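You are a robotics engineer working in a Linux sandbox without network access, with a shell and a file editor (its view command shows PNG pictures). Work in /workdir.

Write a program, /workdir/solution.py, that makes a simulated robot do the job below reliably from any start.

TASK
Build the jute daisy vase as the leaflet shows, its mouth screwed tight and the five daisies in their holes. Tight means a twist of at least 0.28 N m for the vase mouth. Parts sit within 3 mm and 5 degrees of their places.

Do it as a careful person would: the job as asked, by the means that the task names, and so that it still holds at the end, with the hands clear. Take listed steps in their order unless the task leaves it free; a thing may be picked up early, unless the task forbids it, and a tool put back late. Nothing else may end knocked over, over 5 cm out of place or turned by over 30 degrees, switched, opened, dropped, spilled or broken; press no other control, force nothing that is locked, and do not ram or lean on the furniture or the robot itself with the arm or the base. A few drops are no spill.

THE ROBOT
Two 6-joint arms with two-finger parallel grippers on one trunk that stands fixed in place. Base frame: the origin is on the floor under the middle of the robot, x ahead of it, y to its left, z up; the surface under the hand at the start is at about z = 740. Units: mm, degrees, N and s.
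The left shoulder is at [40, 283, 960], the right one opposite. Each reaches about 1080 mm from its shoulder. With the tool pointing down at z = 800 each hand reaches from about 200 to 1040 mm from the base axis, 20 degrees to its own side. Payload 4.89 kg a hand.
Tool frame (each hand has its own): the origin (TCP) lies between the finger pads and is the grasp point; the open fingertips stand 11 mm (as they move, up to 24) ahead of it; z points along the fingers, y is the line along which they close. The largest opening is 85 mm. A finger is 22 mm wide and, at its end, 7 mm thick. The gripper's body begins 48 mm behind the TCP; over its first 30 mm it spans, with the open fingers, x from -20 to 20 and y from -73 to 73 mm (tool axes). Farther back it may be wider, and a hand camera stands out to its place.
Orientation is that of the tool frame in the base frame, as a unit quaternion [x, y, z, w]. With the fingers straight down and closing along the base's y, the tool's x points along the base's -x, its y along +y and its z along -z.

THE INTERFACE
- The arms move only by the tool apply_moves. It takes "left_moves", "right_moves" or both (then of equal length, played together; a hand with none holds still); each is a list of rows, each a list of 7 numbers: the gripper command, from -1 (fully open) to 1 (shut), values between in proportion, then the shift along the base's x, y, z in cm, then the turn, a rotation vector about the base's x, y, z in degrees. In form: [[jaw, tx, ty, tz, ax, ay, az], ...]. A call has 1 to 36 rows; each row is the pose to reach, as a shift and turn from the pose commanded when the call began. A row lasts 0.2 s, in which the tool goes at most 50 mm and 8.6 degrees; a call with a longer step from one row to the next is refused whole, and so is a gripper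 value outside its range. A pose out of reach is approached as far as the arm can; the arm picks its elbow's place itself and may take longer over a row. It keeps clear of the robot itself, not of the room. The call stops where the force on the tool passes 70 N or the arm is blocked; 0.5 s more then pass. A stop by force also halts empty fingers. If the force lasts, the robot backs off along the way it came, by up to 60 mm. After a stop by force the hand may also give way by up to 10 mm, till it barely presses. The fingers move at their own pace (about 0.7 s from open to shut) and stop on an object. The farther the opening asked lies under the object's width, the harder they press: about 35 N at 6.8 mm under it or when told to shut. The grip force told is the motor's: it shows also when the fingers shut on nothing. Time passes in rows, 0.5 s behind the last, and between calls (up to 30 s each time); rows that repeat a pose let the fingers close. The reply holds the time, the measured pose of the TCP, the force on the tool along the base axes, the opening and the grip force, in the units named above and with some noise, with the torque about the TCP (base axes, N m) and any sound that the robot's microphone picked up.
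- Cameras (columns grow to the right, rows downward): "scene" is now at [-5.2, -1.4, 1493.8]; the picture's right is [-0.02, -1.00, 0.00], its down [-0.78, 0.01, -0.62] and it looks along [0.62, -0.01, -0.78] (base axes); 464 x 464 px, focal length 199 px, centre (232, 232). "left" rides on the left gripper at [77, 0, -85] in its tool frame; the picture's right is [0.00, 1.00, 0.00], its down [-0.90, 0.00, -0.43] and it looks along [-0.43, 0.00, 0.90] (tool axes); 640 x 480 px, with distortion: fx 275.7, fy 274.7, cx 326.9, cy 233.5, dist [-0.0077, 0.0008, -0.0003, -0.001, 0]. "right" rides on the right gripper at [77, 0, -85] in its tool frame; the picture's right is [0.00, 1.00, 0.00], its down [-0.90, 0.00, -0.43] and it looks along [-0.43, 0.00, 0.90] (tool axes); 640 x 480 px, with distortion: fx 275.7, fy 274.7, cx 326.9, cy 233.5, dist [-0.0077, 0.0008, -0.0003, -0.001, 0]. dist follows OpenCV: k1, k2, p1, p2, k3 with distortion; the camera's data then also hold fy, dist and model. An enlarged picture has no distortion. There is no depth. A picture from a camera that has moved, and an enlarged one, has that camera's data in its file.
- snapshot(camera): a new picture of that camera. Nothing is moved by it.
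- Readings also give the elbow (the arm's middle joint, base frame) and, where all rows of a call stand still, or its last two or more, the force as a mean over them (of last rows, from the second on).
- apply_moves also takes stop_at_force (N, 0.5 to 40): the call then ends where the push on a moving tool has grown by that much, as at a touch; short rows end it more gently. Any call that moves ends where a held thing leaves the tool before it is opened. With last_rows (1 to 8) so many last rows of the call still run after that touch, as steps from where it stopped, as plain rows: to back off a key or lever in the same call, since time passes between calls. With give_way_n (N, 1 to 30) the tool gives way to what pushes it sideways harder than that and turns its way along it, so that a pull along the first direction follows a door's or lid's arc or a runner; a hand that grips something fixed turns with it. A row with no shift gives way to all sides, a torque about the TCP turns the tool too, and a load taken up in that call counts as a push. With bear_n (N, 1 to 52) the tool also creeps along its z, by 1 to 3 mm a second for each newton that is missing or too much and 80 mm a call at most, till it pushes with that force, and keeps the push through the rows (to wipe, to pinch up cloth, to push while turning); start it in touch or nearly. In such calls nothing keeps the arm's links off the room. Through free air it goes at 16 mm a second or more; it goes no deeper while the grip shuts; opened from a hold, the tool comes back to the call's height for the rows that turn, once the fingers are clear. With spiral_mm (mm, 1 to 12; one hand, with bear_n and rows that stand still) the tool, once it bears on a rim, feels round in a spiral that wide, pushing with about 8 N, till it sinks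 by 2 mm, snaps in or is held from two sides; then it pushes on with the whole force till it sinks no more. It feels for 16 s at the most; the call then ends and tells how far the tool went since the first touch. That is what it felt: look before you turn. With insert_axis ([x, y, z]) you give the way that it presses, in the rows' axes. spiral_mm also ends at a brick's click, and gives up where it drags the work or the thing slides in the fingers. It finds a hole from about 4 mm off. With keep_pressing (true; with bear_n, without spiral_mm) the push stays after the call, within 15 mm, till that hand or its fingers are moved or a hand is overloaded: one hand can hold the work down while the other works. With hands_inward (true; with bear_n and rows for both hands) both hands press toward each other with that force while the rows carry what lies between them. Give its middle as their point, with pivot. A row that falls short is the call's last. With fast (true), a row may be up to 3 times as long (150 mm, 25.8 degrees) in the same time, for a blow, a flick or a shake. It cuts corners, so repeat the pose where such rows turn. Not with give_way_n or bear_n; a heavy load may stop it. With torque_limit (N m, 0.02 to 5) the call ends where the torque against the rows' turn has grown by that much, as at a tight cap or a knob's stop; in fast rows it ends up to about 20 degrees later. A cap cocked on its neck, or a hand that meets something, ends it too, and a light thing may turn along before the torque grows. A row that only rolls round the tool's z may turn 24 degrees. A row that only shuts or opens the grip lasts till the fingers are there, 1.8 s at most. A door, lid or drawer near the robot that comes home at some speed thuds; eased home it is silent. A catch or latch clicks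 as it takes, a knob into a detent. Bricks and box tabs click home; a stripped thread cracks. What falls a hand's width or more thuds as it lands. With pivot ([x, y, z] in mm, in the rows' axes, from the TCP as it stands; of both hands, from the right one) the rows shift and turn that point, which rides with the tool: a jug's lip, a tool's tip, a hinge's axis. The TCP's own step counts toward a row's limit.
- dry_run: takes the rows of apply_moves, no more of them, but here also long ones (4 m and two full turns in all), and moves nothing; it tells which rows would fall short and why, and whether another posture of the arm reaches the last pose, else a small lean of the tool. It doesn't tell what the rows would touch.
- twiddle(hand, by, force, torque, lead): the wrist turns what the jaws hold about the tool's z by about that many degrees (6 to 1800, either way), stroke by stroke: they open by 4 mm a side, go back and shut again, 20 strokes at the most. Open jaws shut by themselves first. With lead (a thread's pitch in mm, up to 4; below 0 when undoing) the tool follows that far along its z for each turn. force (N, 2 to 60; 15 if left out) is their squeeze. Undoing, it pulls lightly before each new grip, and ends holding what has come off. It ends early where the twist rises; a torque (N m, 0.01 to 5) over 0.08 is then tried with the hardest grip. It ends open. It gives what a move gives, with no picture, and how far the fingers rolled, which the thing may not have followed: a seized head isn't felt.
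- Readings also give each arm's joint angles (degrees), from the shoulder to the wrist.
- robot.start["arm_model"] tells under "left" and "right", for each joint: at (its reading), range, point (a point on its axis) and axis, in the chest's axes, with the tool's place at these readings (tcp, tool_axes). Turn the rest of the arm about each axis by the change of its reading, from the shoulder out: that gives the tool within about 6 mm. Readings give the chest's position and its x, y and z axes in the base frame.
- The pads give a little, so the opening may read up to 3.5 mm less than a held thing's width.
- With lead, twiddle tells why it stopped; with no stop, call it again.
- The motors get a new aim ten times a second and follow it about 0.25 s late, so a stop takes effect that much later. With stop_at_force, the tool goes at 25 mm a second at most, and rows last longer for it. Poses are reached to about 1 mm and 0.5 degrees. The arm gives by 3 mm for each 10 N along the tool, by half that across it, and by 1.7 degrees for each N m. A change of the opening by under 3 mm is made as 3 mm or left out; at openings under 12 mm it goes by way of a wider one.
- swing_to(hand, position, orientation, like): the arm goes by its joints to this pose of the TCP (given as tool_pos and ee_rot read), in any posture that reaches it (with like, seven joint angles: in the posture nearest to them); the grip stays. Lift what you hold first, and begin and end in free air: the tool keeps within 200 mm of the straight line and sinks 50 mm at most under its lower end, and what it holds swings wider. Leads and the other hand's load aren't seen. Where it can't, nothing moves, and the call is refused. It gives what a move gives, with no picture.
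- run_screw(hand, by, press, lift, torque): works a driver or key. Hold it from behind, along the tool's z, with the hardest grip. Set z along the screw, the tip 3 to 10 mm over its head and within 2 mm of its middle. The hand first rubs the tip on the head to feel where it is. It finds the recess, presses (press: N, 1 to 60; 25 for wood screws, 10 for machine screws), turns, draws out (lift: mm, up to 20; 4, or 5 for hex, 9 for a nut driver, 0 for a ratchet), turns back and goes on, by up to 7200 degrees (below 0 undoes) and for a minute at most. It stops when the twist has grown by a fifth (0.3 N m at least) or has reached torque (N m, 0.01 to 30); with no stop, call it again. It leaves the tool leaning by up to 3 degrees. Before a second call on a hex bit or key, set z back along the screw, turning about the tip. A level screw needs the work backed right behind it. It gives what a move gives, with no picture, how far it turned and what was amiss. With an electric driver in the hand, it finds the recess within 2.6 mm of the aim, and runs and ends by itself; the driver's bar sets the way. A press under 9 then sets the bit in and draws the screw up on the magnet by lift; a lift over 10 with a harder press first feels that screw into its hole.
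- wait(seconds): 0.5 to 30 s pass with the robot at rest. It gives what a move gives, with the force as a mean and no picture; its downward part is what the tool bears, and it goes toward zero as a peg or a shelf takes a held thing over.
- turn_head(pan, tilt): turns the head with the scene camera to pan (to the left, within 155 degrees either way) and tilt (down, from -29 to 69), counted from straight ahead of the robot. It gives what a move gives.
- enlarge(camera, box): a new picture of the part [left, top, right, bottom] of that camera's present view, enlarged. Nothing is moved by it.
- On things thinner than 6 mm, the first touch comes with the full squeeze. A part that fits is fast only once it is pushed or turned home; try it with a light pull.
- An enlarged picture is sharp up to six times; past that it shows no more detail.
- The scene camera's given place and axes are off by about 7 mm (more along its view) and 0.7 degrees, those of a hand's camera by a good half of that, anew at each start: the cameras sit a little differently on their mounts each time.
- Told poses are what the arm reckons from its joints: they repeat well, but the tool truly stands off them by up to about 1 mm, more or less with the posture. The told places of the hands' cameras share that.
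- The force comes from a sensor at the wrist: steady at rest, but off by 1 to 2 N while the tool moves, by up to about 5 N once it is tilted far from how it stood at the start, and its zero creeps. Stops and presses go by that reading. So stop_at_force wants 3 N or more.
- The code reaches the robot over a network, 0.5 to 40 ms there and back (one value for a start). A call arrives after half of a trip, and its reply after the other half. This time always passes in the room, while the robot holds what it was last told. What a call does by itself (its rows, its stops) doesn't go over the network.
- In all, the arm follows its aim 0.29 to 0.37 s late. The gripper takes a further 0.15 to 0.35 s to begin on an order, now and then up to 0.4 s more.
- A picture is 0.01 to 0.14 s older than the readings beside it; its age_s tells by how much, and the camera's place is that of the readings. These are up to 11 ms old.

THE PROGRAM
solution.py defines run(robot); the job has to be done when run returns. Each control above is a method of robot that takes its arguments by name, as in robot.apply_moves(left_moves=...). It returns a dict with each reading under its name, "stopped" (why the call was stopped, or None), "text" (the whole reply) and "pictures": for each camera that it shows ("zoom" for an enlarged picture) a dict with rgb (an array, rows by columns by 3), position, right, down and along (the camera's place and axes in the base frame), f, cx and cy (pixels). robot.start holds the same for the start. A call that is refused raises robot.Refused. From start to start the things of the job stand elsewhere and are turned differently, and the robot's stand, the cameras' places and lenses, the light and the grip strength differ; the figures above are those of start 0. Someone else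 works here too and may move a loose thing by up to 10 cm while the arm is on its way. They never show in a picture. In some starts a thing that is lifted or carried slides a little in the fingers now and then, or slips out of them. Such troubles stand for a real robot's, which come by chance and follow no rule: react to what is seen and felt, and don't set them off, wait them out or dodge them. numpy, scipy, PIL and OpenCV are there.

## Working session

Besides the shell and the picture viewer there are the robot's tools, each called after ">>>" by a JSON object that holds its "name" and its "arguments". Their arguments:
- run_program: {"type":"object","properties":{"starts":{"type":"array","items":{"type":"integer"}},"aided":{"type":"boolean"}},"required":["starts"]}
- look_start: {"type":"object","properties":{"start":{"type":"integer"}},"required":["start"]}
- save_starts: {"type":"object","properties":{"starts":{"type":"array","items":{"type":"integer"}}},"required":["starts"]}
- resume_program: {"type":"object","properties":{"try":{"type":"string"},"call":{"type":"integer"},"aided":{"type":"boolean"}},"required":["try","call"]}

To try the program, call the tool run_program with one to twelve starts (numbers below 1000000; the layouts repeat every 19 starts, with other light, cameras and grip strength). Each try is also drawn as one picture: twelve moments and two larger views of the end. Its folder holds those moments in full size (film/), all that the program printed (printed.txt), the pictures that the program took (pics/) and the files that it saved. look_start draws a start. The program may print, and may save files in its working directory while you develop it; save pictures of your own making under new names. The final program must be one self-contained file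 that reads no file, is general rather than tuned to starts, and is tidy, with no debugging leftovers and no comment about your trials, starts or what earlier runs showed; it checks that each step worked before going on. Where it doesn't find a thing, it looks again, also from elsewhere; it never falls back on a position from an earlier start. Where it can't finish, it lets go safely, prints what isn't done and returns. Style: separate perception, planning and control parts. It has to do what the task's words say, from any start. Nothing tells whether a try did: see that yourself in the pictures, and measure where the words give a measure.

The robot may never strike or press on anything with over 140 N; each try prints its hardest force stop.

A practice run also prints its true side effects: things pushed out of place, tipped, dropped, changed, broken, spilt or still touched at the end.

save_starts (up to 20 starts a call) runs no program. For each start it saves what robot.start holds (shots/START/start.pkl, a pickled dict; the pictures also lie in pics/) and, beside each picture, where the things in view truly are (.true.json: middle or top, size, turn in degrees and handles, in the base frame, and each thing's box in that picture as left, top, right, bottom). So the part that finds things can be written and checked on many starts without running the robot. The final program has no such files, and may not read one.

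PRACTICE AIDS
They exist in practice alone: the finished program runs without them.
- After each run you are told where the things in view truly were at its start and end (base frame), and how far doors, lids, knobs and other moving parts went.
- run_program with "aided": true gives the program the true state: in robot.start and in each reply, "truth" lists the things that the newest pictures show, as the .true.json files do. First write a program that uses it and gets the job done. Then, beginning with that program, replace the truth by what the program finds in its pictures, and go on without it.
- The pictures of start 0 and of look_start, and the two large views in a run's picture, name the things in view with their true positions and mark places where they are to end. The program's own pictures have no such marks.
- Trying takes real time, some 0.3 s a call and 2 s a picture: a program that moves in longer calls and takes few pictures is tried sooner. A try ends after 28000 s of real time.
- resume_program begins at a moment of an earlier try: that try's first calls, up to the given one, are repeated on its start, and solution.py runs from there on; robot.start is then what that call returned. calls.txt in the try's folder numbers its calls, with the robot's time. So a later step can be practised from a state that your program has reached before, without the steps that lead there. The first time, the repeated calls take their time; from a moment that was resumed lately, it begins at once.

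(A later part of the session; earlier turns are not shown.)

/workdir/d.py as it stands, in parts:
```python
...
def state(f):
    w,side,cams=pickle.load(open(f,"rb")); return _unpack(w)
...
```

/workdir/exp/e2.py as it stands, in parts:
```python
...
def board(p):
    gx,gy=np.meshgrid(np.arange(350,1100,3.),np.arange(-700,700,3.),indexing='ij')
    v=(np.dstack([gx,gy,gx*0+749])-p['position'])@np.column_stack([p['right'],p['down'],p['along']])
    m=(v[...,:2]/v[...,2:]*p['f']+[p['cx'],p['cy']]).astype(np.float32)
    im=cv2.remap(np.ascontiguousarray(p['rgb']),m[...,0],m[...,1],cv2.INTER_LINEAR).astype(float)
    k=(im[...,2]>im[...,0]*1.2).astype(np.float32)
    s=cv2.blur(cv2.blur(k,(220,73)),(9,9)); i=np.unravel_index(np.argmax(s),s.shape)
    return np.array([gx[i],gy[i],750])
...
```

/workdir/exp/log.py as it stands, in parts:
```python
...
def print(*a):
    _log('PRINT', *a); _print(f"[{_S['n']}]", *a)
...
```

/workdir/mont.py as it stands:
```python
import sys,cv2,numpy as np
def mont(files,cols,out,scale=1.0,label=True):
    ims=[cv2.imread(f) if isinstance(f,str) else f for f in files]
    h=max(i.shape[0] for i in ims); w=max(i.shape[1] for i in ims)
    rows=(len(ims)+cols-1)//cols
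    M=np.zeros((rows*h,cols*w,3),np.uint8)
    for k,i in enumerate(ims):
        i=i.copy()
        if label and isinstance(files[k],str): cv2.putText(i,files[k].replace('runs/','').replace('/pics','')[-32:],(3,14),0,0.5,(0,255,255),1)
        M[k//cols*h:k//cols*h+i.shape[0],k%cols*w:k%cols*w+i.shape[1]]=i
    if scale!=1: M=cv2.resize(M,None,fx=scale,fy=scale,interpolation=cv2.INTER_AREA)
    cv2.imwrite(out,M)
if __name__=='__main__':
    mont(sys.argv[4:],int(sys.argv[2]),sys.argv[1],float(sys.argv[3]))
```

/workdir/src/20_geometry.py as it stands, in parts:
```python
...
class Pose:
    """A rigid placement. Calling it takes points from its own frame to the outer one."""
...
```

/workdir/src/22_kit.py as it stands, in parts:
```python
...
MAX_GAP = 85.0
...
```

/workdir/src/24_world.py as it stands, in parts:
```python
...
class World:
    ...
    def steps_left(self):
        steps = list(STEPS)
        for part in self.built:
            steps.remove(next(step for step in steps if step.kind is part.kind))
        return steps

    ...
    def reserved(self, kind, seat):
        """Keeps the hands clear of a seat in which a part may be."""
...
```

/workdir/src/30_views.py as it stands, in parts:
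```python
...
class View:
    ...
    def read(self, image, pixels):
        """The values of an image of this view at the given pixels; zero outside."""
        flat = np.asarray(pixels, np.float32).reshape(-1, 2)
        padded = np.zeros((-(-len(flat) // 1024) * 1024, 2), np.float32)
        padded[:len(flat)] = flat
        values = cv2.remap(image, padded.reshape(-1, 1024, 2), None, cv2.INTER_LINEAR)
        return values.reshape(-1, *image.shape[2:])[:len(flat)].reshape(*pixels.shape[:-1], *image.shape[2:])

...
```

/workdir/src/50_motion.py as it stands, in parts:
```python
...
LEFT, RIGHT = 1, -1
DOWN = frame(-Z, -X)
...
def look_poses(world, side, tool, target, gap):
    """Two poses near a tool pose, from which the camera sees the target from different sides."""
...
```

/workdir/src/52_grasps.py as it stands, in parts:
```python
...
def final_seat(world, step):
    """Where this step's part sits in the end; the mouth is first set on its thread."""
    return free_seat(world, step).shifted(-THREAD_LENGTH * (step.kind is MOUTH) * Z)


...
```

```bash
cd /workdir && cat src/38_close.py src/22_kit.py src/24_world.py src/10_head.py
```

```text
# ======================================================================================
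# Perception: close looks at one part
# ======================================================================================

FINE = (3, 2, 1.2, 0.8, 0.5)


def refit(views, part):
    """A loose part, fitted anew near where it was seen. A ring may prove to be another one."""
    if part.kind.shape == "daisy":
        upright = part.pose.axis[2] > 0.95
        return fit_daisy(views, part.kind, part.pose, RACK_HOLE_DEPTH if upright else 0.0, 2.5)
    kinds = RINGS if part.kind in RINGS else [part.kind]
    return best_of(fit_closely(views, kind, part.pose) for kind in kinds)


def fit_closely(views, kind, start):
    rough = fit_round(views, kind, start)
    fine = fit_part(views, kind, rough.pose, [1, 1, 1, 2, 2, 2 * (kind is BLOCK)], FINE[2:])
    fine.score -= 0.1 * max(tint_miss(views, fine) - 3, 0)
    return fine


def is_there(view, part):
    """Whether a view shows a part where it was measured."""
    return fit_part([view], part.kind, part.pose, [0.7, 0.7, 0.7, 1, 1, 1], FINE[1:]).score > 0.2


def fit_base(view, base):
    """The post's top or the mouth, fitted sideways in one view."""
    above = {"post": -8, "mouth": 0}[base.kind.shape]
    return fit_part([view], base.kind, base.pose, [1.5, 1.5, 0, 0, 0, 0], (3, *FINE), above=above)


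def block_offset(view, block):
    """How far, across its line of sight, a view shows the block from where it is thought to be."""
    axes = frame(block.pose.pos - view.pose.pos, Z)
    seen = fit_part([view], BLOCK, block.pose, [3, 3, 0, 0, 0, 0], (6, 4, *FINE), axes, above=2)
    return (seen.pose.pos - block.pose.pos) * (seen.score > 0.3)


def squash_matrix(kind, pose, tool, gap):
    """How the fingers flatten a part, in its own frame."""
    across = tool.rot[:, 1] @ pose.rot
    return np.eye(3) - kind.soft * max(1 - (gap + 0.3) / (2 * kind.radius), 0) * np.outer(across, across)


def fit_held(views, held, tool, gap):
    """A round part in the fingers, which may have slid or swung between the pads."""
    kind, start = held.kind, tool @ held.pose
    axes, squash = frame(start.axis, np.cross(tool.rot[:, 1], start.axis)), squash_matrix(kind, start, tool, gap)
    best = Part(kind, start)
    for swing, (x, z) in product((0, 12, -12, 28, -28), ((0, 0), (0, 7), (6, 0), (-6, 0))):
        pose = start.turned(turn(axes[:, 1], swing), start.pos).shifted(tool.rot @ [x, 0, z])
        seen = fit_part(views, kind, pose, [3, 1, 3, 1.5, 5, 4 * (kind is BLOCK)], (4, *FINE), axes, squash=squash)
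        best = seen if seen.score > best.score else best
        if best.score > 0.68:
            break
    return best


def stem_match(view, kind, heads, ups):
    """How green a view is along each of some stems, and not green beside them and past their tips."""
    stems = heads[:, None] + np.linspace(kind.bottom + 2, -10, 14)[:, None] * ups[:, None]
    aside = 4.2 * unit(np.cross(ups, heads - view.pose.pos))[:, None]
    past = heads[:, None] + (kind.bottom - np.array([1.5, 3.5]))[:, None] * ups[:, None]

    def green(points, unseen):
        shown = view.sees(points)
        return ((shown * view.sample(likeness(view), points)).sum(1) + unseen) / (shown.sum(1) + 1)

    return (0.8 * green(stems, 0.5) + 0.2 * green(stems[:, :2], 0.5) - 0.2 * green(past, 0)
            - 0.25 * (green(stems + aside, 0) + green(stems - aside, 0)))


def fit_held_daisy(views, held, tool, gap, slide, swing):
    """A daisy that is held by its head, and may have slid and swung by so much between the pads."""
    kind, start = held.kind, tool @ held.pose
    slides = plane_grid(np.zeros(3), (slide, slide), 1.5).reshape(-1, 3)[:, [0, 2, 1]] @ tool.rot.T
    roughs = []
    for swings in np.arange(-swing, swing, 1.0).reshape(-1, 6):
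        heads = np.tile(start.pos + slides, (len(swings), 1))
        ups = np.repeat([turn(tool.rot[:, 1], angle) @ start.axis for angle in swings], len(slides), 0)
        matches = np.mean([stem_match(view, kind, heads, ups) for view in views], 0) - 0.003 * norm(heads - start.pos)
        best = np.argmax(matches)
        roughs.append(Part(kind, Pose(heads[best], turn_onto(start.axis, ups[best]) @ start.rot), matches[best]))
    fits = []
    for rough in [Part(kind, start), *sorted(roughs, key=lambda part: -part.score)[:5]]:
        seen = fit_part(views, kind, rough.pose, [2, 2, 2, 2.5, 2.5, 0], FINE,
                        squash=squash_matrix(kind, rough.pose, tool, gap))
        stem = np.mean([stem_match(view, kind, seen.pose.pos[None], seen.pose.axis[None]) for view in views])
        fits.append(Part(kind, seen.pose, (seen.score + stem) / 2))
    tip = start(kind.bottom * Z)
    return max(fits, key=lambda part: part.score - 0.06 * norm(part.pose(kind.bottom * Z) - tip) / slide)


def fit_planted(views, kind, seat, others):
    """A daisy that should stand in its hole, where it can only lean. Other parts may hide some of it."""
    shown, pivot = sunk_in(kind, HOLE_DEPTH), (kind.bottom + HOLE_DEPTH / 2) * Z

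    def fit_from(start):
        def outline(eye):
            rows = outline_of(shown, eye + pivot) - np.pad(pivot, (0, 9))
            sight = start(rows[:, None, :3] + unit(eye - rows[:, :3])[:, None] * np.linspace(2, 70, 35)[:, None])
            return rows[np.all([other.distance(sight).min(1) > 1.5 for other in others], 0)]

        pose, score = fit_pose(views, outline, start, [0.2, 0.2, 0.7, 1.2, 1.2, 0], FINE[1:])
        return Part(kind, pose @ Pose(-pivot), score)

    leans = [turn(X, a) @ turn(Y, b) for a, b in product((-3, 0, 3), repeat=2)]
    return best_of(fit_from(Pose(seat(pivot), lean)) for lean in leans)


def fit_built(views, kind, seat):
    """A round part that should sit in its seat, but may have stuck higher up."""
    spread = [0.3, 0.3, 4, 0.5, 0.5, 0] if kind.shape == "ring" else [1, 1, 4, 1.5, 1.5, 4 * (kind is BLOCK)]
    above = {"ring": 0, "mouth": -4, "block": 2}[kind.shape]
    bare = replace(kind, bores=kind.bores[:1]) if kind is MOUTH else kind
    start = spun_onto_holes(views, seat)[0] if kind is BLOCK else seat
    fits = [fit_part(views, bare, start.shifted(rise * Z), spread, FINE, above=above) for rise in (0, 5, 9, 14)]
    best = max(fits, key=lambda part: part.score - 0.005 * abs(part.pose.pos[2] - seat.pos[2]))
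    off_colour = max(tint_miss(views, best) - 3, 0) if kind.shape == "ring" else 0    # the ring under it may pass for it
    return Part(kind, best.pose, best.score - 0.2 * off_colour)


def sits_in(seen, seat, above=0.0, doubt=0.0):
    """Whether a part was seen in its seat, or at most so far above it. With doubt, a fainter fit will do."""
    off, kind = seat.local(seen.pose.pos), seen.kind
    spin = signed_angle(seat.rot[:, 0], seen.pose.rot[:, 0], Z)
    limits = {"daisy": (0.44, 9, 4, 8), "ring": (0.5, 6, 10, 10)}
    least, aside, high, lean = limits.get(kind.shape, (0.5, 4, 3, 6))
    return (seen.score > least - doubt and -6 < off[2] < above + high and norm(off[:2]) < aside
            and angle_between(seen.pose.axis, Z) < lean and (kind is not BLOCK or abs(spin) < 3.5))


def fit_caught(views, world, kind):
    """A part that has got caught on the top of the vase, level or cocked."""
    if kind.shape == "daisy":
        top = world.base_of(STEPS[-1]).pose(BLOCK.top * Z)
        fits = daisy_candidates(without(views, world.flowers()), world, [kind], top, (90, 90))
        return best_of((fit for fit in fits if fit.pose.pos[2] > top[2] - 30), Part(kind, Pose(top)))
    top = at_height(world.post.pose.pos, world.vase_top())
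    leans = [np.eye(3)] + [turn(heading(yaw), 14) for yaw in range(0, 360, 90)]
    starts = [Pose(top + (rise - kind.bottom) * Z, lean) for rise in (-12, -6, 0) for lean in leans]
    fits = [fit_closely(views, kind, start) for start in starts]
    return best_of((fit for fit in fits if fit.pose.axis[2] > 0), Part(kind, Pose(top)))


def align_scene_camera(view, board, shown):
    """Finds how the head's camera sits off its told place, from where its picture has shown the board."""
    anchor = view.told
    outline = placed_edges(anchor.inverse() @ board, board_outline(board.local(anchor.pos)))
    start = anchor.turned(turn_onto(board.pos - anchor.pos, shown.pos - anchor.pos), anchor.pos)

    def fit_from(pose):
        return fit_pose([view], lambda eye: outline, pose, [5, 5, 8, 0.8, 0.8, 0.8], (18, 10, 6, 4))

    fits = [fit_from(start @ Pose([x, 0, z])) for x, z in product((-10, 0, 10), range(-45, 46, 15))]
    seen, _ = fit_from(max(fits, key=lambda fit: fit[1])[0])
    view.camera.correction = seen.inverse() @ anchor
    view.pose = view.told @ view.camera.correction


@dataclass(frozen=True)
class Cylinder:
    """A cylinder along z, in the frame of the thing that it belongs to."""
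    low: float
    high: float
    radius: float
    bevel: float = 0.0
    x: float = 0.0
    y: float = 0.0

    def distance(self, p):
        out = np.hypot(p[..., 0] - self.x, p[..., 1] - self.y) - self.radius
        return corner_distance(np.stack([out, np.maximum(self.low - p[..., 2], p[..., 2] - self.high)], -1))

    def surface(self, spacing=6.0):
        heights = np.linspace(self.low, self.high, int((self.high - self.low) / spacing) + 2)
        around = np.linspace(0, 360, max(4, int(2 * np.pi * self.radius / spacing)), endpoint=False)
        return np.array([self.radius * heading(a) + [self.x, self.y, z] for a in around for z in heights])


@dataclass(frozen=True)
class Box:
    """A box along the axes of the thing that it belongs to, between two corners."""
    low: tuple
    high: tuple

    def distance(self, p):
        return corner_distance(np.maximum(np.subtract(self.low, p), np.subtract(p, self.high)))

    def surface(self, spacing=np.inf):
        """Points along the twelve edges."""
        ticks = [np.linspace(a, b, int((b - a) / spacing) + 2) for a, b in zip(self.low, self.high)]
        points = np.array(list(product(*ticks)))
        return points[np.sum((points == self.low) | (points == self.high), 1) >= 2]


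def corner_distance(beyond):
    return norm(np.maximum(beyond, 0)) + np.minimum(beyond.max(-1), 0)


# ======================================================================================
# The kit and the robot's hand
# ======================================================================================

TABLE_Z = 740.0
BOARD_Z = TABLE_Z + 9


@dataclass(frozen=True)
class Kind:
    """A kind of part. Its z points up once it is built in; the first body is the one to grip."""
    name: str
    shape: str
    tint: tuple          # log red/green, log blue/green and log brightness, against the board's
    bodies: tuple
    bores: tuple = ()

    @property
    def radius(self):
        return self.bodies[0].radius

    @property
    def soft(self):
        """Whether it gives between the fingers."""
        return self.shape in ("ring", "daisy")

    @property
    def pinch(self):
        """How far under its width the fingers are to shut."""
        return {"ring": 0.44 * self.radius, "daisy": 0.58 * self.radius}.get(self.shape, 10.0)

    @property
    def top(self):
        return max(body.high for body in self.bodies)

    @property
    def bottom(self):
        return min(body.low for body in self.bodies)


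def ring(name, diameter, tint):
    return Kind(f"{name} ring", "ring", tint, (Cylinder(-9.5, 9.5, diameter / 2, 2.3),), (Cylinder(-9.5, 9.5, 14.65),))


def daisy(name, diameter, length, tint):
    return Kind(f"{name} daisy", "daisy", tint,
                (Cylinder(-4.5, 4.5, diameter / 2, 0.7), Cylinder(4.5 - length, -4.5, 2.3)))


HOLE_DEPTH = 22.0
HOLES = {"middle": (0, 0), "far": (19.2, 0), "near": (-19.2, 0), "left": (0, 19.2), "right": (0, -19.2)}
RINGS = (ring("green", 47, (-0.05, -0.56, 0.03)), ring("cream", 55, (0.23, -0.25, 0.60)),
         ring("red", 59, (0.98, -0.25, -0.13)), ring("beige", 52, (0.34, -0.39, 0.32)),
         ring("purple", 43, (0.32, 0.09, 0.24)))
MOUTH = Kind("vase mouth", "mouth", (0.41, -0.44, 0.04), (Cylinder(-3, 15, 29.8, 1.0), Cylinder(-15, -3, 20)),
             (Cylinder(1, 15, 26.05), Cylinder(-15, 1, 14.6)))
BLOCK = Kind("stem block", "block", (0.30, -0.45, 0.52), (Cylinder(-13, 13, 25.15),),
             tuple(Cylinder(13 - HOLE_DEPTH, 13, 2.83, 0, *at) for at in HOLES.values()))
SHORT = daisy("short red", 29, 57, (1.02, -0.24, -0.40))
MIDDLING = daisy("middling white", 29, 79, (0.22, -0.21, 0.30))
TALL = daisy("tall pink", 42, 103, (0.64, -0.08, 0.00))
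POST = Kind("post", "post", (0.17, -0.22, 0.74), (Cylinder(-15, -2.5, 13.5), Cylinder(-2.5, 0, 11)))
ROUND_KINDS = (*RINGS, MOUTH, BLOCK)
DAISY_KINDS = (SHORT, MIDDLING, TALL)
THREAD_LENGTH, THREAD_PITCH = 9.0, 3.0

# The board's frame lies in the middle of its top, the leaflet's in the middle of its lower edge.
BOARD = Box((-110, -330, -9), (110, 330, 0))
NEST = Box((-53, -53, 0), (53, 53, 16))
RACK = Box((42, -318, 0), (69, -84, 24))
RACK_HOLES = [(55, -201 + 48 * k) for k in range(-2, 3)]
RACK_HOLE_DEPTH = 22.0
POST_HEIGHT = 126.0
LEAFLET = Box((0, -210, 0), (100, 210, 282))
LEAFLET_LEAN = 20.0
WALL_BEHIND_LEAFLET = 140.0


@dataclass(eq=False)
class Part:
    kind: Kind
    pose: Pose
    score: float = 0.0

    def distance(self, points):
        local = self.pose.local(points)
        return np.min([body.distance(local) for body in self.kind.bodies], 0)

    def hulls(self, grow=0.0):
        return [self.pose(Cylinder(b.low - grow, b.high + grow, b.radius + grow).surface()) for b in self.kind.bodies]


@dataclass(frozen=True)
class Step:
    """One part of the leaflet: what it is put on, and where it then sits in that thing's frame."""
    kind: Kind
    base: Kind
    places: tuple


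def daisy_step(kind, *holes):
    return Step(kind, BLOCK, tuple((*HOLES[hole], BLOCK.bores[0].low - kind.bottom) for hole in holes))


STEPS = (*(Step(kind, POST, ((0, 0, -101 + 19 * k),)) for k, kind in enumerate(RINGS)),
         Step(MOUTH, POST, ((0, 0, THREAD_LENGTH),)), Step(BLOCK, MOUTH, ((0, 0, 14),)),
         *[daisy_step(SHORT, "left", "right")] * 2, *[daisy_step(MIDDLING, "far", "near")] * 2,
         daisy_step(TALL, "middle"))


MAX_GAP = 85.0


def tip_ahead(gap):
    """How far the fingertips stand ahead of the TCP at this opening."""
    return np.sqrt(57.15 ** 2 - (gap / 2 - 4.9) ** 2) - 32.0


def finger_boxes(gap):
    """The two fingers in the tool frame, from their tips back."""
    y, z = gap / 2, tip_ahead(gap)
    steps = ((11, 7, 0, 6), (11, 13, 6, 28), (14, 22, 28, 40), (19, 32, 40, 62))
    return [Box((-x, min(s * y, s * (y + thick)), z - back), (x, max(s * y, s * (y + thick)), z - front))
            for x, thick, front, back in steps for s in (1, -1)]


HAND_BOXES = (Box((-20, -24, -70), (20, 24, -48)), Box((-20, -68, -90), (20, 68, -55)),
              Box((-37, -37, -160), (37, 37, -90)), Box((-54, -16, -122), (-31, 16, -80)),
              Box((64, -23, -116), (98, 23, -81)))


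@dataclass(eq=False)
class World:
    """What the robot knows of the table: the fixtures, the loose parts and the parts built in."""
    board: Pose
    post: Part
    leaflet: Pose = None
    loose: list = field(default_factory=list)
    built: list = field(default_factory=list)
    failed: list = field(default_factory=list)      # grasps that have led to trouble in the present step
    unsure: list = field(default_factory=list)      # parts that may or may not be in their seats

    def steps_left(self):
        steps = list(STEPS)
        for part in self.built:
            steps.remove(next(step for step in steps if step.kind is part.kind))
        return steps

    def base_of(self, step):
        return next(part for part in [self.post, *self.built] if part.kind is step.base)

    def vase_top(self):
        return max(part.pose.pos[2] + part.kind.top for part in [self.post, *self.built])

    def grounded(self, points):
        """The points on the board or the table that lie under the given ones."""
        on_board = np.all(np.abs(self.board.local(points)[..., :2]) < BOARD.high[:2], -1)
        return points * [1, 1, 0] + np.where(on_board, BOARD_Z, TABLE_Z)[..., None] * Z

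    def flowers(self):
        """The hulls of the daisies that stand in the vase."""
        return [hull for part in self.built if part.kind in DAISY_KINDS for hull in part.hulls(1)]

    @contextmanager
    def reserved(self, kind, seat):
        """Keeps the hands clear of a seat in which a part may be."""
        part = Part(kind, seat)
        self.unsure.append(part)
        try:
            yield part
        finally:
            self.unsure.remove(part)

    def leaflet_face(self):
        return self.leaflet @ Pose(rot=turn(Y, LEAFLET_LEAN))

    def fixture_hulls(self):
        hulls = [self.board(box.surface()) for box in (NEST, RACK)]
        return hulls if self.leaflet is None else [*hulls, self.leaflet_face()(LEAFLET.surface(30))]

    def fixture_distances(self, points):
        local = self.board.local(points)
        distances = [np.minimum(points[..., 2] - TABLE_Z, BOARD.distance(local)), NEST.distance(local),
                     RACK.distance(local), Cylinder(-POST_HEIGHT, 0, 14).distance(self.post.pose.local(points))]
        if self.leaflet is not None:
            distances += [LEAFLET.distance(self.leaflet_face().local(points)),
                          WALL_BEHIND_LEAFLET - self.leaflet.local(points)[..., 0]]
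        return distances

    def distances(self, points, without=()):
        """How far the points are from each thing; parts that are far from all of them are left out."""
        flat = points.reshape(-1, 3)
        around = Box(flat.min(0, initial=np.inf), flat.max(0, initial=-np.inf))
        near = [part for part in self.loose + self.built + self.unsure if part not in without
                and around.distance(part.pose.pos) < 30 + max(part.kind.radius + 5, -part.kind.bottom)]
        return np.array(self.fixture_distances(points) + [part.distance(points) for part in near])

    def distance(self, points, without=()):
        return self.distances(points, without).min(0)


"""Builds the jute daisy vase: five rings, the screwed mouth, the stem block and five daisies.

Parts of this file: kit and geometry, perception, planning, control, and the job itself.
Lengths are in mm and angles in degrees; poses are in the base frame unless said otherwise.
"""
from collections import Counter
from contextlib import contextmanager, suppress
from copy import copy
from dataclasses import dataclass, field, replace
from functools import lru_cache
from itertools import combinations, product

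import cv2
import numpy as np
from scipy import ndimage
from scipy.optimize import least_squares
from scipy.spatial.transform import Rotation
```

```bash
cd /workdir && cat d.py ed.py t_strict.py t_bias.py resa.sh res.sh; ls runs | tail -14; ls runs/047_start336 | head -60
```

```text
# dev helpers: load the dev build without running
import pickle,sys,glob,os,subprocess
src=''.join(open(f).read() for f in sorted(glob.glob('/workdir/src/*.py')))
exec(compile(src,'all','exec'))
_l=open('/workdir/exp/log.py').read()
exec(_l[_l.index('_KINDS ='):_l.index('_RESUME = None')])
np.set_printoptions(precision=2, suppress=True, linewidth=200)
def load(f):
    a,r,t=pickle.load(open(f,'rb')); return _unpack(a),_unpack(r),t
def draw(view,parts,cols=((255,0,255),(0,255,255),(0,0,255),(0,255,0))):
    im=np.ascontiguousarray((view.rgb*(0.55+0.45*view.valid[...,None]))[...,::-1].astype(np.uint8))
    for p,c in zip(parts,list(cols)*9):
        e=outline_of(p.kind,p.pose.local(view.pose.pos))
        for q in view.project(p.pose(e[:,:3])): cv2.circle(im,tuple(int(v*16) for v in np.clip(q,-9e3,9e3)),16,c,-1,cv2.LINE_AA,4)
    return im
from mont import mont
unpack=_unpack
def state(f):
    w,side,cams=pickle.load(open(f,"rb")); return _unpack(w)
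import json
def picture(f):
    j=json.load(open(f[:-4]+'.json')); j['rgb']=cv2.imread(f)[...,::-1]; return j
def cams(f):
    c=pickle.load(open(f,"rb"))[2]; return {k:Camera(k,_unpack(v[0]),v[1]) for k,v in c.items()}
import time
def sub(f, a, b):
    f='/workdir/src/'+f if '/' not in f else f
    s=open(f).read(); assert s.count(a)==1,(f,a,s.count(a)); open(f,'w').write(s.replace(a,b))
def between(f, a, b, new):
    f='/workdir/src/'+f if '/' not in f else f
    s=open(f).read(); i=s.index(a); j=s.index(b,i) if b else len(s); open(f,'w').write(s[:i]+new+s[j:])
import glob,pickle,re,sys,numpy as np
A={'s':[],'m':[],'t':[]}; Bk=[]; W=[]
for run in sorted(sum([glob.glob('/workdir/runs/%s_start*'%a) for a in sys.argv[1:]],[])):
    fs=sorted(glob.glob(run+'/d*fit_planted*.pkl'),key=lambda f:int(re.search(r'(\d+)\.pkl',f).group(1)))
    if not fs: continue
    t=pickle.load(open(fs[-1],'rb'))[2]
    if not t: continue
    b=[x for x in t if x['name'].startswith('five')]; m=[x for x in t if x['name']=='vase mouth']
    if not b or not m: continue
    c=np.array(m[0]['centre'][:2]); bo=np.array(b[0]['centre'][:2])-c; Bk.append([*bo,(b[0]['yaw']+45)%90-45]); out=[]
    for x in t:
        if 'daisy' in x['name'] and x['centre'][2]>880:
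            d=np.array(x['centre'][:2])-c
            e=min((d-h for h in ((0,0),(19.2,0),(-19.2,0),(0,19.2),(0,-19.2))),key=np.linalg.norm)
            A[x['name'][0]].append(np.linalg.norm(e)); out.append(f"{x['name'][0]}{np.linalg.norm(e):.1f}")
    W.append(max(float(o[1:]) for o in out)); print(run[-11:],Bk[-1],*out)
for k,v in A.items(): print(k,len(v),np.round(np.percentile(v,[10,50,90,100]),1),'>3:',np.mean(np.array(v)>3).round(2))
print('runs >3',np.mean(np.array(W)>3),'block rms',np.sqrt(np.mean(np.square(Bk),0)))
import glob,pickle,re,sys,numpy as np
R={}; B={}
for run in sorted(sum([glob.glob('/workdir/runs/%s_start*'%a) for a in sys.argv[1:]],[])):
    fs=sorted(glob.glob(run+'/d*fit_planted*.pkl'),key=lambda f:int(re.search(r'(\d+)\.pkl',f).group(1)))
    prev=None
    for f in fs:
        a,r,t=pickle.load(open(f,'rb'))
        if not t or a is None: continue
        b=[x for x in t if x['name'].startswith('five')]; m=[x for x in t if x['name']=='vase mouth']
        if not b or not m: continue
        side=a[0][0][7]; seat=a[2][1]; kind=a[1][1]
        D=[x for x in t if x['name'].startswith(kind.split()[0]) and x['centre'][2]>880 and np.linalg.norm(np.array(x['centre'][:2])-seat[:2])<8]
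        if not D: continue
        bc=np.array(b[0]['centre'][:2]); d=np.array(D[0]['centre'][:2])-bc; yaw=np.radians((b[0]['yaw']+45)%90-45); c,s=np.cos(yaw),np.sin(yaw)
        e=min((d-h for h in ((0,0),(19.2*c,19.2*s),(-19.2*c,-19.2*s),(-19.2*s,19.2*c),(19.2*s,-19.2*c))),key=np.linalg.norm)
        R.setdefault((kind,side),[]).append([*e,D[0]['tilt'],*(r[2][2][:2,2]*57.3)])
        if prev is not None: B.setdefault((kind,side),[]).append(bc-prev)
        prev=bc
for k,v in sorted(R.items()):
    v=np.array(v); print(k,len(v),'offset mean',v[:,:2].mean(0).round(2),'sd',v[:,:2].std(0).round(2),'tilt',v[:,2].mean().round(1),'seen lean mean',v[:,3:].mean(0).round(1),'sd',v[:,3:].std(0).round(1),'block moved',np.mean(B.get(k,[[0,0]]),0).round(2))
    print('     y:',np.sort(v[:,4].round().astype(int)),'\n     x:',np.sort(v[:,3].round().astype(int)))
#!/bin/sh
# resa.sh runs/NNN_startS STATECALL CALL SIDE : resume just after a slip
cd /workdir && ./build.sh exp/log.py exp/x_astray.py && python3 -c "
import base64,sys
print('\n_SIDE = $4\n_RESUME = (%d, %r)' % ($3, base64.b64encode(open('$1/s%03d.pkl' % $2,'rb').read())))" >> solution.py
#!/bin/sh
# res.sh runs/NNN_startS CALL : dev build that resumes from the state saved at that call
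cd /workdir && ./build.sh exp/log.py $3 && python3 -c "
import base64,sys
print('\n_RESUME = (%d, %r)' % ($2, base64.b64encode(open('$1/s%03d.pkl' % $2,'rb').read())))" >> solution.py
046_start326
046_start327
047_start321
047_start328
047_start329
047_start330
047_start331
047_start332
047_start333
047_start334
047_start335
047_start336
047_start337
047_start338
calls.txt
d022_find_parts1.pkl
d027_refit2.pkl
d030_is_there3.pkl
d036_fit_base4.pkl
d036_fit_held5.pkl
d048_fit_built6.pkl
d052_refit7.pkl
d055_is_there8.pkl
d061_fit_base9.pkl
d061_fit_held10.pkl
d073_fit_built11.pkl
d077_refit12.pkl
d080_is_there13.pkl
d086_fit_base14.pkl
d086_fit_held15.pkl
d098_fit_built16.pkl
d102_refit17.pkl
d105_is_there18.pkl
d111_fit_base19.pkl
d111_fit_held20.pkl
d123_fit_built21.pkl
d127_refit22.pkl
d130_is_there23.pkl
d136_fit_base24.pkl
d136_fit_held25.pkl
d148_fit_built26.pkl
d152_refit27.pkl
d155_is_there28.pkl
d161_fit_base29.pkl
d161_fit_held30.pkl
d216_fit_built31.pkl
d220_refit32.pkl
d223_is_there33.pkl
d229_fit_base34.pkl
d229_fit_held35.pkl
d238_fit_built36.pkl
d242_refit37.pkl
d245_is_there38.pkl
d252_block_offset39.pkl
d252_block_offset40.pkl
d252_fit_held_daisy41.pkl
d256_block_offset42.pkl
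d256_block_offset43.pkl
d256_fit_held_daisy44.pkl
d266_block_offset45.pkl
d266_block_offset46.pkl
d266_fit_planted47.pkl
d270_refit48.pkl
d273_is_there49.pkl
d285_refit50.pkl
d288_is_there51.pkl
d295_block_offset52.pkl
d295_block_offset53.pkl
d295_fit_held_daisy54.pkl
d299_block_offset55.pkl
d299_block_offset56.pkl
d299_fit_held_daisy57.pkl
d325_block_offset58.pkl
d325_block_offset59.pkl
```

```bash
cd /workdir && cat src/52_grasps.py exp/log.py
```

```text
# ======================================================================================
# Planning: grasps and places
# ======================================================================================

APPROACH = 38.0
TIP_DEPTHS = {"ring": (6, 3), "mouth": (5, 2), "block": (-3.5, -6), "daisy": (8, 5, 2.5)}


@dataclass
class Grasp:
    side: int
    tool: Pose
    width: float
    opening: float
    slant: float         # from the tool's z to the part's downward axis, toward the camera's side
    cost: float


@dataclass
class Plan:
    grasp: Grasp
    builds: bool         # else the part is only put down where it can be taken better


def grip_ways(kind, any_way):
    """The tool's slant and twist against the part, with the sites for the fingertips that go with them.

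    A site is the width gripped, a height on the part's axis, depth and slide of the tips from there, and a cost.
    """
    body = kind.bodies[0]
    sites = [(2 * body.radius, (body.low + body.high) / 2, depth, 0, 0.4 * k)
             for k, depth in enumerate(TIP_DEPTHS["ring" if any_way and kind is BLOCK else kind.shape])]
    if any_way and kind.shape == "daisy":
        stem = kind.bodies[1]
        sites += [(2 * stem.radius, height, depth, slide, 1 + 0.01 * abs(height) + 0.1 * abs(slide))
                  for height in (-22, stem.low + 12) for depth, slide in ((4, 0), (2, -6), (2, 6))]
        faces = [(body.high - body.low, 0, -4.5, slide, 1.5 + 0.1 * abs(slide)) for slide in (0, -5, 5)]
        yield from ((90, twist, faces) for twist in (90, -90))
    yield from ((slant, 0, sites) for slant in range(-180, 180, 10))


def slant_cost(kind, slant, any_way):
    """How badly a grasp at this slant suits building the part in, or putting it down."""
    if any_way and kind.shape == "daisy":
        return ((abs(slant) - 80) / 45) ** 2 if 20 <= abs(slant) <= 140 else np.inf
    if any_way:
        off = min(abs(slant), 180 - abs(slant)) if kind.shape == "ring" else abs(slant)
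        return (off / 45) ** 2 if off <= 150 else np.inf
    if kind.shape == "daisy":
        return ((slant - 50) / 25) ** 2 if 20 <= slant <= 80 else np.inf
    return (slant / 12) ** 2 if abs(slant) <= 30 else np.inf


def grasps(world, side, part, any_way, near=None):
    """The grasps that have room, the best first."""
    kind, options = part.kind, []
    base = frame(-part.pose.axis, Z if abs(part.pose.axis[2]) < 0.99 else X)
    failed = [grasp for grasp in world.failed if grasp.side == side and norm(grasp.tool.pos - part.pose.pos) < 100]
    spins = range(0, 360, 30 if any_way and abs(part.pose.axis[2]) > 0.9 else 10)
    for (slant, twist, sites), spin in product(grip_ways(kind, any_way), spins):
        rot = base @ turn(Z, spin) @ turn(Y, -slant) @ turn(Z, twist)
        lean, bank = np.degrees([np.arccos(np.clip(-rot[2, 2], -1, 1)), np.arcsin(np.clip(rot[2, 1], -1, 1))])
        cost = slant_cost(kind, slant, any_way) + (lean / 45) ** 2 + (bank / 20) ** 2
        if lean > 62 or abs(bank) > 42 or cost == np.inf:
            continue
        alike = sum(np.exp(-(turn_between(rot, grasp.tool.rot) / 30) ** 2) for grasp in failed)
        if alike > 1.3:
            continue
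        cost += 0.7 * len(failed) + 2 * alike + (turn_between(rot, near.rot) / 60 if near else 0)
        for (width, height, depth, slide, extra), spare in product(sites, (16, 9)):
            tool = Pose(part.pose(height * Z) + rot @ [slide, 0, depth - tip_ahead(width)], rot)
            options.append(Grasp(side, tool, width, width + spare, slant, cost + extra + 0.6 * (spare < 16)))
    if not options:
        return []
    posture = Posture(side, [grasp.tool for grasp in options])
    for grasp, roll, stretch in zip(options, posture.roll, posture.stretch):
        grasp.cost += (abs(roll) / 150) ** 4 + (stretch / 790) ** 12
    options = [grasp for grasp, ok in zip(options, posture.reachable) if ok]
    for backed, shut in ((0, True), (0, False), (12, False), (APPROACH, False)):
        kept = []
        for gap in {grasp.width if shut else grasp.opening for grasp in options}:
            group = [grasp for grasp in options if (grasp.width if shut else grasp.opening) == gap]
            posture = Posture(side, [grasp.tool @ Pose(-backed * Z) for grasp in group])
            rows = clearances(world, posture, gap, [part] if shut else [])
            for grasp, row, ok in zip(group, rows, posture.reachable):
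                if ok and row.min() > 1.2:
                    grasp.cost += (backed == 0) * 3 * np.exp(-row / 2.5).sum()
                    kept.append(grasp)
        options = kept
    return sorted(options, key=lambda grasp: grasp.cost)


def free_seat(world, step):
    """Where this step's part is to sit; of two free holes, the one that its twin would reach worse."""
    base = world.base_of(step)
    seats = [base.pose @ Pose(place) for place in step.places]
    taken = [part.pose(part.kind.bottom * Z) for part in world.built if part.kind is step.kind]
    seats = [seat for seat in seats if all(norm((seat.pos - tip)[:2]) > 10 for tip in taken)]
    side = RIGHT if any(part.kind is step.kind and part.pose.pos[1] < 0 for part in world.loose) else LEFT
    return max(seats, key=lambda seat: norm(seat.pos - shoulder(side)))


def final_seat(world, step):
    """Where this step's part sits in the end; the mouth is first set on its thread."""
    return free_seat(world, step).shifted(-THREAD_LENGTH * (step.kind is MOUTH) * Z)


def hover_shift(world, kind, seat, tool):
    """From the seat to where the held part and what it goes on can be seen in one picture."""
    up = (world.vase_top() + 9 - seat.pos[2] - kind.bottom) * Z
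    if kind.shape == "daisy":
        return up
    return up + 6 * Z - unit(at_height(tool.rot[:, 0], 0)) * (kind.radius + (34 if kind is BLOCK else 20))


def widest_pass(world, seat):
    """The shift off a hole at which a stem passes best between the heads that stand over it."""
    shifts = plane_grid(np.zeros(3), (3, 3), 0.5).reshape(-1, 3)
    lines = at_height(seat.pos, world.vase_top()) + shifts[:, None] - np.arange(0, 40, 3)[:, None] * Z
    return shifts[np.argmax(np.minimum(world.distance(lines).min(1), 4.5) - 0.2 * norm(shifts))]


def lowest_stand(world, side, tool, gap):
    """How far above this pose the hand has to stay for want of room."""
    lifts = np.arange(0, 70, 1.0)
    free = room(world, side, [tool.shifted(lift * Z) for lift in lifts], gap) > 2.5
    return lifts[free][0] if free.any() else np.inf


def seat_spin(world, side, held, seat, roll, margin):
    """The seat turned about its axis as suits the hand best, or None. held is in the tool frame."""
    kind = held.kind
    options = [seat @ Pose(rot=turn(Z, spin)) for spin in range(0, 360, 90 if kind is BLOCK else 10)]
    tools = [option @ held.pose.inverse() for option in options]
    posture = Posture(side, tools)
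    costs = np.abs(posture.roll - roll) / 200 + (np.abs(posture.roll) / 150) ** 4
    if kind.shape == "daisy":
        off_side = angle_between(posture.rot[:, :, 1], side * X)
        costs += np.where(off_side < 45, (off_side / 20) ** 2, np.inf)
    costs[~posture.reachable] = np.inf
    best, least = None, np.inf
    for k in np.argsort(costs):
        if costs[k] >= least:
            break
        tool = tools[k]
        low = tool.shifted(max(0, world.post.pose.pos[2] - 50 - seat.pos[2]) * Z) if kind.shape == "ring" else tool
        way_in = [low.shifted(2 * Z), low.shifted(12 * Z), tool.shifted(hover_shift(world, kind, seat, tool))]
        free = min(room(world, side, way_in, 2 * kind.radius - 6 * kind.soft).min(),
                   room(world, side, [way_in[0], low @ Pose(-APPROACH * Z)], 2 * kind.radius + 8).min())
        cost = costs[k] + 0.6 * max(5 - free, 0)
        if free > margin and cost < least:
            best, least = options[k], cost
    return best


def free_spots(world, kind):
    """Level spots with much room around them that both hands reach."""
    spots = world.grounded(world.board(plane_grid([-60, 0, 0], (150, 300), 20.0).reshape(-1, 3)))
    beyond = (np.abs(world.board.local(spots)[:, :2]) - BOARD.high[:2]).max(1)
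    size = max(kind.radius, (kind.top - kind.bottom) / 2)
    space = world.distances(spots + 12 * Z)[1:].min(0) - size
    stretch = np.max([Posture(side, [Pose(spot, DOWN) for spot in spots]).stretch for side in (LEFT, RIGHT)], 0)
    worth = np.minimum(space, 75) - 0.3 * np.maximum(stretch - 700, 0) - 0.04 * norm(spots - world.board.pos)
    worth -= 999 * (np.abs(beyond) < size + 8)
    for _ in range(3):
        spot = spots[np.argmax(worth)]
        worth -= 999 * (norm(spots - spot) < 50)
        yield spot


def rest_tilts(kind, handy):
    """How far a part's axis is off the upright when it lies handy for building in, or just anyhow."""
    if kind.shape == "daisy":
        stem = kind.bodies[1]
        return [np.degrees(np.arctan2(stem.high - stem.low, kind.radius - stem.radius)) if handy else 40]
    return [0, 180][:1 + (kind.shape == "ring")] if handy else [90]


def laid(kind, spot, axis):
    """The pose in which a part with its axis this way touches a level spot."""
    hull = np.vstack(Part(kind, Pose(rot=frame(axis))).hulls())
    return Pose(spot - at_height((hull.min(0) + hull.max(0)) / 2, hull[:, 2].min() - 0.5), frame(axis))


def rest_poses(world, side, held, width, handy):
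    """Poses in which the held part can be put down or let drop a little, the best first."""
    kind = held.kind
    axes = [turn(Z, yaw) @ turn(Y, tilt) @ Z for tilt in rest_tilts(kind, handy) for yaw in range(0, 360, 30)]
    for drop, spot in product((0, 4, 10), free_spots(world, kind)):
        lying = [laid(kind, spot + drop * Z, axis) for axis in np.unique(np.round(axes, 6) + 0.0, axis=0)]
        options = [pose @ Pose(rot=turn(Z, spin)) for pose in lying for spin in range(0, 360, 15)]
        tools = [option @ held.pose.inverse() for option in options]
        posture = Posture(side, tools)
        lean = angle_between(posture.rot[:, :, 2], -Z)
        costs = (lean / 45) ** 2 + (posture.rot[:, 2, 1] / 0.2) ** 2 + (posture.roll / 150) ** 4
        order = [k for k in np.argsort(costs) if posture.reachable[k] and lean[k] < 65 and costs[k] < 9][:30]
        if order:
            free = np.min([room(world, side, [tools[k] for k in order], gap) for gap in (width, width + 12)], 0)
            if free.max() > 1.5:
                yield options[order[np.argmax(free > 1.5)]]


def first_distinct(options, count):
    """The first grasps of the list that differ in slant, width or depth."""
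    distinct = {}
    for grasp in options:
        distinct.setdefault((grasp.slant, grasp.width, round(grasp.tool.pos[2] / 4)), grasp)
    return list(distinct.values())[:count]


def plan_move(world, step, part, sides, near=None):
    """How to build a part in; if it can't be taken so, how to put it down where it can, or can be turned over."""
    others = replace(world, loose=[other for other in world.loose if other is not part])
    for builds in (True, False) if step else (False,):
        options = [grasp for side in sides for grasp in first_distinct(grasps(world, side, part, not builds, near), 25)]
        options.sort(key=lambda grasp: grasp.cost + 0.5 * sides.index(grasp.side))
        for handy, grasp in product((True, False)[:2 - builds], options):
            held, side = Part(part.kind, grasp.tool.inverse() @ part.pose), grasp.side
            if builds:
                goal = seat_spin(others, side, held, free_seat(others, step), Posture(side, [grasp.tool]).roll[0], 2.5)
            else:
                goal = next(rest_poses(others, side, held, grasp.width, handy), None)
            if goal is not None and can_get_to(world, side, grasp.tool @ Pose(-APPROACH * Z), grasp.opening):
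                return Plan(grasp, builds)
    return None




# ---- dev logging ----
import pickle as _pk, time as _t, os as _os, traceback as _tb
np.set_printoptions(precision=2, suppress=True, linewidth=200)
_S = {'n': 0, 'clock': 0, 'truth': None, 'k': 0, 'job': None}
_print = print
def _log(*a):
    with open('log.txt', 'a') as f: _print(f"[{_S['n']} {_S['clock']:.0f}]", *a, file=f)
def print(*a):
    _log('PRINT', *a); _print(f"[{_S['n']}]", *a)
class _Robot:
    def __init__(s, r): s._r = r; s.start = r.start; s.Refused = r.Refused
    def __getattr__(s, name):
        f = getattr(s._r, name)
        def call(**kw):
            _S['n'] += 1
            r = f(**kw); _S['clock'] = r.get('clock', _S['clock'])
            if r.get('truth'): _S['truth'] = r['truth']
            if r.get('stopped'): _log('   stop:', r['stopped'][:150])
            for l in r['text'].split('\n'):
                if 'heard' in l or 'rolled' in l or 'short' in l[:60] or 'went since' in l: _log('   >>', l[:200])
            return r
        return call
def _near(kind, pos):
    w = {'stem': 'five', 'vase': 'vase m', 'post': 'vase f'}.get(kind.name.split()[0], kind.name.split()[0])
    T = [t for t in _S['truth'] or [] if t['name'].startswith(w)]
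    if not T: return ''
    t = min(T, key=lambda t: norm(np.array(t['centre']) - pos))
    return f"err {pos - t['centre']} true tilt {t['tilt']} yaw {t['yaw']}"
def _p(p): return f"{p.kind.name} at {p.pose.pos} tilt {angle_between(p.pose.axis, Z):.1f} score {p.score:.2f} " + _near(p.kind, p.pose((p.kind.top + p.kind.bottom) / 2 * Z))
def _pack(o):
    if isinstance(o, View): return ('V', o.rgb.astype(np.uint8), np.packbits(o.valid > 0.5), o.f, o.centre, _pack(o.told), _pack(o.pose), o.camera.name, _pack(o.camera.correction), o.camera.blue)
    if isinstance(o, Pose): return ('P', o.pos, o.rot)
    if isinstance(o, Part): return ('T', o.kind.name, _pack(o.pose), o.score)
    if isinstance(o, Kind): return ('K', o.name)
    if isinstance(o, World): return ('W', *(_pack(x) for x in (o.board, o.post, o.leaflet, o.loose, o.built)))
    if isinstance(o, (list, tuple)): return [_pack(x) for x in o]
    return o
def _wrap(name, show, save=True):
    f = globals()[name]
    def g(*a, **k):
        packed = _pack(a) if save else None
        t = _t.process_time(); r = f(*a, **k); _log(' ', name, show(r, *a), f'({_t.process_time() - t:.1f}s)')
        if save:
            _S['k'] += 1
            _pk.dump((packed, _pack(r), _S['truth']), open(f"d{_S['n']:03d}_{name}{_S['k']}.pkl", 'wb'))
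        return r
    globals()[name] = g
_wrap('refit', lambda r, v, p: _p(r) + f' moved {norm(r.pose.pos - p.pose.pos):.1f}')
_wrap('fit_base', lambda r, v, b: f'{v.camera.name} {b.kind.name} shift {r.pose.pos - b.pose.pos} score {r.score:.2f}')
for _n in ('fit_held', 'fit_held_daisy'): _wrap(_n, lambda r, v, h, t, *a: _p(r) + f' slid {t.local(r.pose.pos) - h.pose.pos} turned {rotation_vector(t.rot.T @ r.pose.rot @ h.pose.rot.T)}')
_wrap('block_offset', lambda r, v, b: f'{v.camera.name} {r}')
_wrap('is_there', lambda r, v, p: f'{r} {fit_part([v], p.kind, p.pose, [0.7, 0.7, 0.7, 1, 1, 1], FINE[1:]).score:.2f}')
for _n in ('fit_built', 'fit_planted'): _wrap(_n, lambda r, v, k, s, *a: _p(r) + f' off {r.pose.pos - s.pos}')
_wrap('fit_caught', lambda r, *a: _p(r))
_wrap('find_parts', lambda r, *a: ''.join('\n      ' + _p(p) for p in r))
_wrap('plan_move', lambda r, w, st, p, *a: 'None' if r is None else f'{p.kind.name} side {r.grasp.side} builds {r.builds} slant {r.grasp.slant} lean {angle_between(r.grasp.tool.axis, -Z):.0f} w {r.grasp.width} cost {r.grasp.cost:.1f}', False)
def _wrapm(cls, name, show):
    f = getattr(cls, name)
    def g(s, *a, **k):
        r = f(s, *a, **k); _log(' ', name, show(s, r, *a)); return r
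    setattr(cls, name, g)
_wrapm(Arm, 'feel', lambda s, r, g, f: f'{r} left {s.pose.pos - g.pos} F {s.force} gap {s.gap} sq {s.squeeze}')
_wrapm(Arm, 'grip', lambda s, r, w, u: f'{r} gap {s.gap} of {w} squeeze {s.squeeze}')
_wrapm(Arm, 'screw', lambda s, r, d, *a: f'{d:.0f} {r} roll {s.roll:.0f} F {s.force}')
_wrapm(Arm, 'wind_up', lambda s, r, t: f'{r:.2f}')
_KINDS = {k.name: k for k in (*ROUND_KINDS, *DAISY_KINDS, POST)}
def _unpack(o):
    if isinstance(o, list): return [_unpack(x) for x in o]
    if isinstance(o, tuple) and o and isinstance(o[0], str):
        if o[0] == 'P': return Pose(o[1], o[2])
        if o[0] == 'T': return Part(_KINDS[o[1]], _unpack(o[2]), o[3])
        if o[0] == 'K': return _KINDS[o[1]]
        if o[0] == 'W': return World(*(_unpack(x) for x in o[1:]))
        if o[0] == 'V':
            v = View.__new__(View); v.derived = {}; v.rgb = o[1].astype(np.float32); h, w = v.rgb.shape[:2]
            v.valid = np.unpackbits(o[2])[:h * w].reshape(h, w).astype(np.float32); v.f, v.centre = o[3], o[4]
            v.told, v.pose = _unpack(o[5]), _unpack(o[6]); v.camera = Camera(o[7], _unpack(o[8]), o[9]); return v
    return o
_RESUME = None
_stock = Job.take_stock
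def _take_stock(s):
    if _RESUME is None: return _stock(s)
    import base64
    w, s.side, cams = _pk.loads(base64.b64decode(_RESUME[1])); s.world = _unpack(w); s.ready = True
    for c in (s.head.camera, *(a.camera for a in s.arms.values())): c.correction, c.blue = _unpack(cams[c.name][0]), cams[c.name][1]
    for a in s.arms.values(): a.asked_gap = a.gap
Job.take_stock = _take_stock
def _state(job):
    _pk.dump((_pack(job.world), job.side, {c.name: (_pack(c.correction), c.blue) for c in (job.head.camera, *(a.camera for a in job.arms.values()))}), open(f"s{_S['n']:03d}.pkl", 'wb'))
_adv = Job.advance
def _advance(s, step):
    _log('STEP', step.kind.name); _state(s); return _adv(s, step)
Job.advance = _advance
_run = run
def run(robot):
    r = _Robot(robot)
    if _RESUME: _S['n'] = _RESUME[0]; r.start = r.wait(seconds=0.5)
    try: _run(r)
    except Exception: print(_tb.format_exc()[-900:])
```

```bash
cd /workdir && export OMP_NUM_THREADS=1 && cat exp/x_astray.py; ls runs/047_start336/s*.pkl; sed -n '/^\[33[0-9]/,$p' runs/047_start336/log.txt | cut -c1-200 | head -24; cat > t_look.py <<'E'
exec(open('/workdir/d.py').read())
bad=0;n=0
for run in sorted(glob.glob('/workdir/runs/04[57]_start*')):
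    fs=sorted(glob.glob(run+'/s*.pkl'))
    out=[]
    for f in fs:
        w=state(f)
        if not w.steps_left(): continue
        st=w.steps_left()[0]; seat=final_seat(w,st)
        with w.reserved(st.kind,seat) as part:
            r=''
            for side in (LEFT,RIGHT):
                ok=look_poses(w,side,Pose(seat.pos,DOWN),part.pose((st.kind.top+st.kind.bottom)/2*Z),MAX_GAP) is not None
                r+=('L' if side==LEFT else 'R') if ok else '-'
        out.append(r)
    print(run[-12:],w.board.pos[:2].round(),set(out))
E
timeout 560 python t_look.py
```

```text
_ts2 = Job.take_stock
def _ts3(s):
    _ts2(s)
    k = s.world.steps_left()[0].kind
    s.world.loose = [p for p in s.world.loose if p.kind is not k]
    s.stale = s.astray = True
    s.side = _SIDE
Job.take_stock = _ts3
runs/047_start336/s022.pkl
runs/047_start336/s048.pkl
runs/047_start336/s073.pkl
runs/047_start336/s098.pkl
runs/047_start336/s123.pkl
runs/047_start336/s148.pkl
runs/047_start336/s216.pkl
runs/047_start336/s238.pkl
runs/047_start336/s266.pkl
runs/047_start336/s281.pkl
runs/047_start336/s325.pkl
[330 557]   refit middling white daisy at [ 809.99 -232.15  755.64] tilt 79.4 score 0.73 err [ 0.83 -0.39  0.22] true tilt 80 yaw -100.0 moved 2.5 (0.1s)
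[330 557]   plan_move middling white daisy side -1 builds True slant 60 lean 19 w 29.0 cost 2.6 (0.2s)
[333 560]   is_there True 0.75 (0.0s)
[334 563]   feel False left [-0.07 -0.62  0.42] F [-0.5  0.9  0.7] gap 45.2 sq 0.0
[336 565]   grip True gap 23.0 of 29.0 squeeze 6.6
[338 570]    stop: stopped in row 11 (right hand): the held thing left the tool; the commanded pose is now the measured one
[338 570]    >> heard: thud
[339 571] PRINT middling white daisy: it slipped out of the fingers; looking again.
[340 573] PRINT middling white daisy: there is no room to look at it; looking again.
[341 575] PRINT middling white daisy: there is no room to look at it; looking again.
[342 576] PRINT middling white daisy: there is no room to look at it; looking again.
[343 577] PRINT middling white daisy: there is no room to look at it; looking again.
[344 578] PRINT middling white daisy: there is no room to look at it; looking again.
[345 580] PRINT middling white daisy: there is no room to look at it; looking again.
[346 581] PRINT middling white daisy: there is no room to look at it; looking again.
[347 582] PRINT middling white daisy: there is no room to look at it; looking again.
[348 584] PRINT middling white daisy: there is no room to look at it; looking again.
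[349 585] PRINT middling white daisy: there is no room to look at it; looking again.
[350 586] PRINT middling white daisy: there is no room to look at it; looking again.
[351 587] PRINT middling white daisy: there is no room to look at it; looking again.
[352 588] PRINT middling white daisy: there is no room to look at it; looking again.
[353 588] PRINT middling white daisy: there is no room to look at it; looking again.
[354 589] PRINT middling white daisy: there is no room to look at it; looking again.
[355 590] PRINT middling white daisy: there is no room to look at it; looking again.
045_start301 [624.   6.] {'LR'}
045_start308 [625. 105.] {'LR'}
045_start311 [724.   5.] {'LR'}
045_start312 [775. 105.] {'LR'}
045_start313 [674.  55.] {'LR'}
045_start314 [725.  55.] {'LR'}
045_start315 [725.  55.] set()
045_start316 [725. 105.] {'LR'}
045_start317 [773. 155.] {'L-', 'LR'}
045_start318 [725. -45.] {'LR'}
045_start319 [725.  55.] {'LR'}
045_start320 [624.   5.] {'LR'}
047_start321 [725. 155.] {'LR'}
047_start328 [774. 105.] {'LR'}
047_start329 [675. 155.] {'LR'}
047_start330 [724.   7.] {'LR'}
047_start331 [774. 106.] {'LR'}
047_start332 [675.  56.] {'LR'}
047_start333 [723.  56.] {'LR'}
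047_start334 [624.  54.] {'LR'}
047_start335 [724. 106.] {'LR'}
047_start336 [774. 155.] {'L-', 'LR'}
047_start337 [725. -46.] {'LR'}
047_start338 [725.  55.] {'LR'}
```

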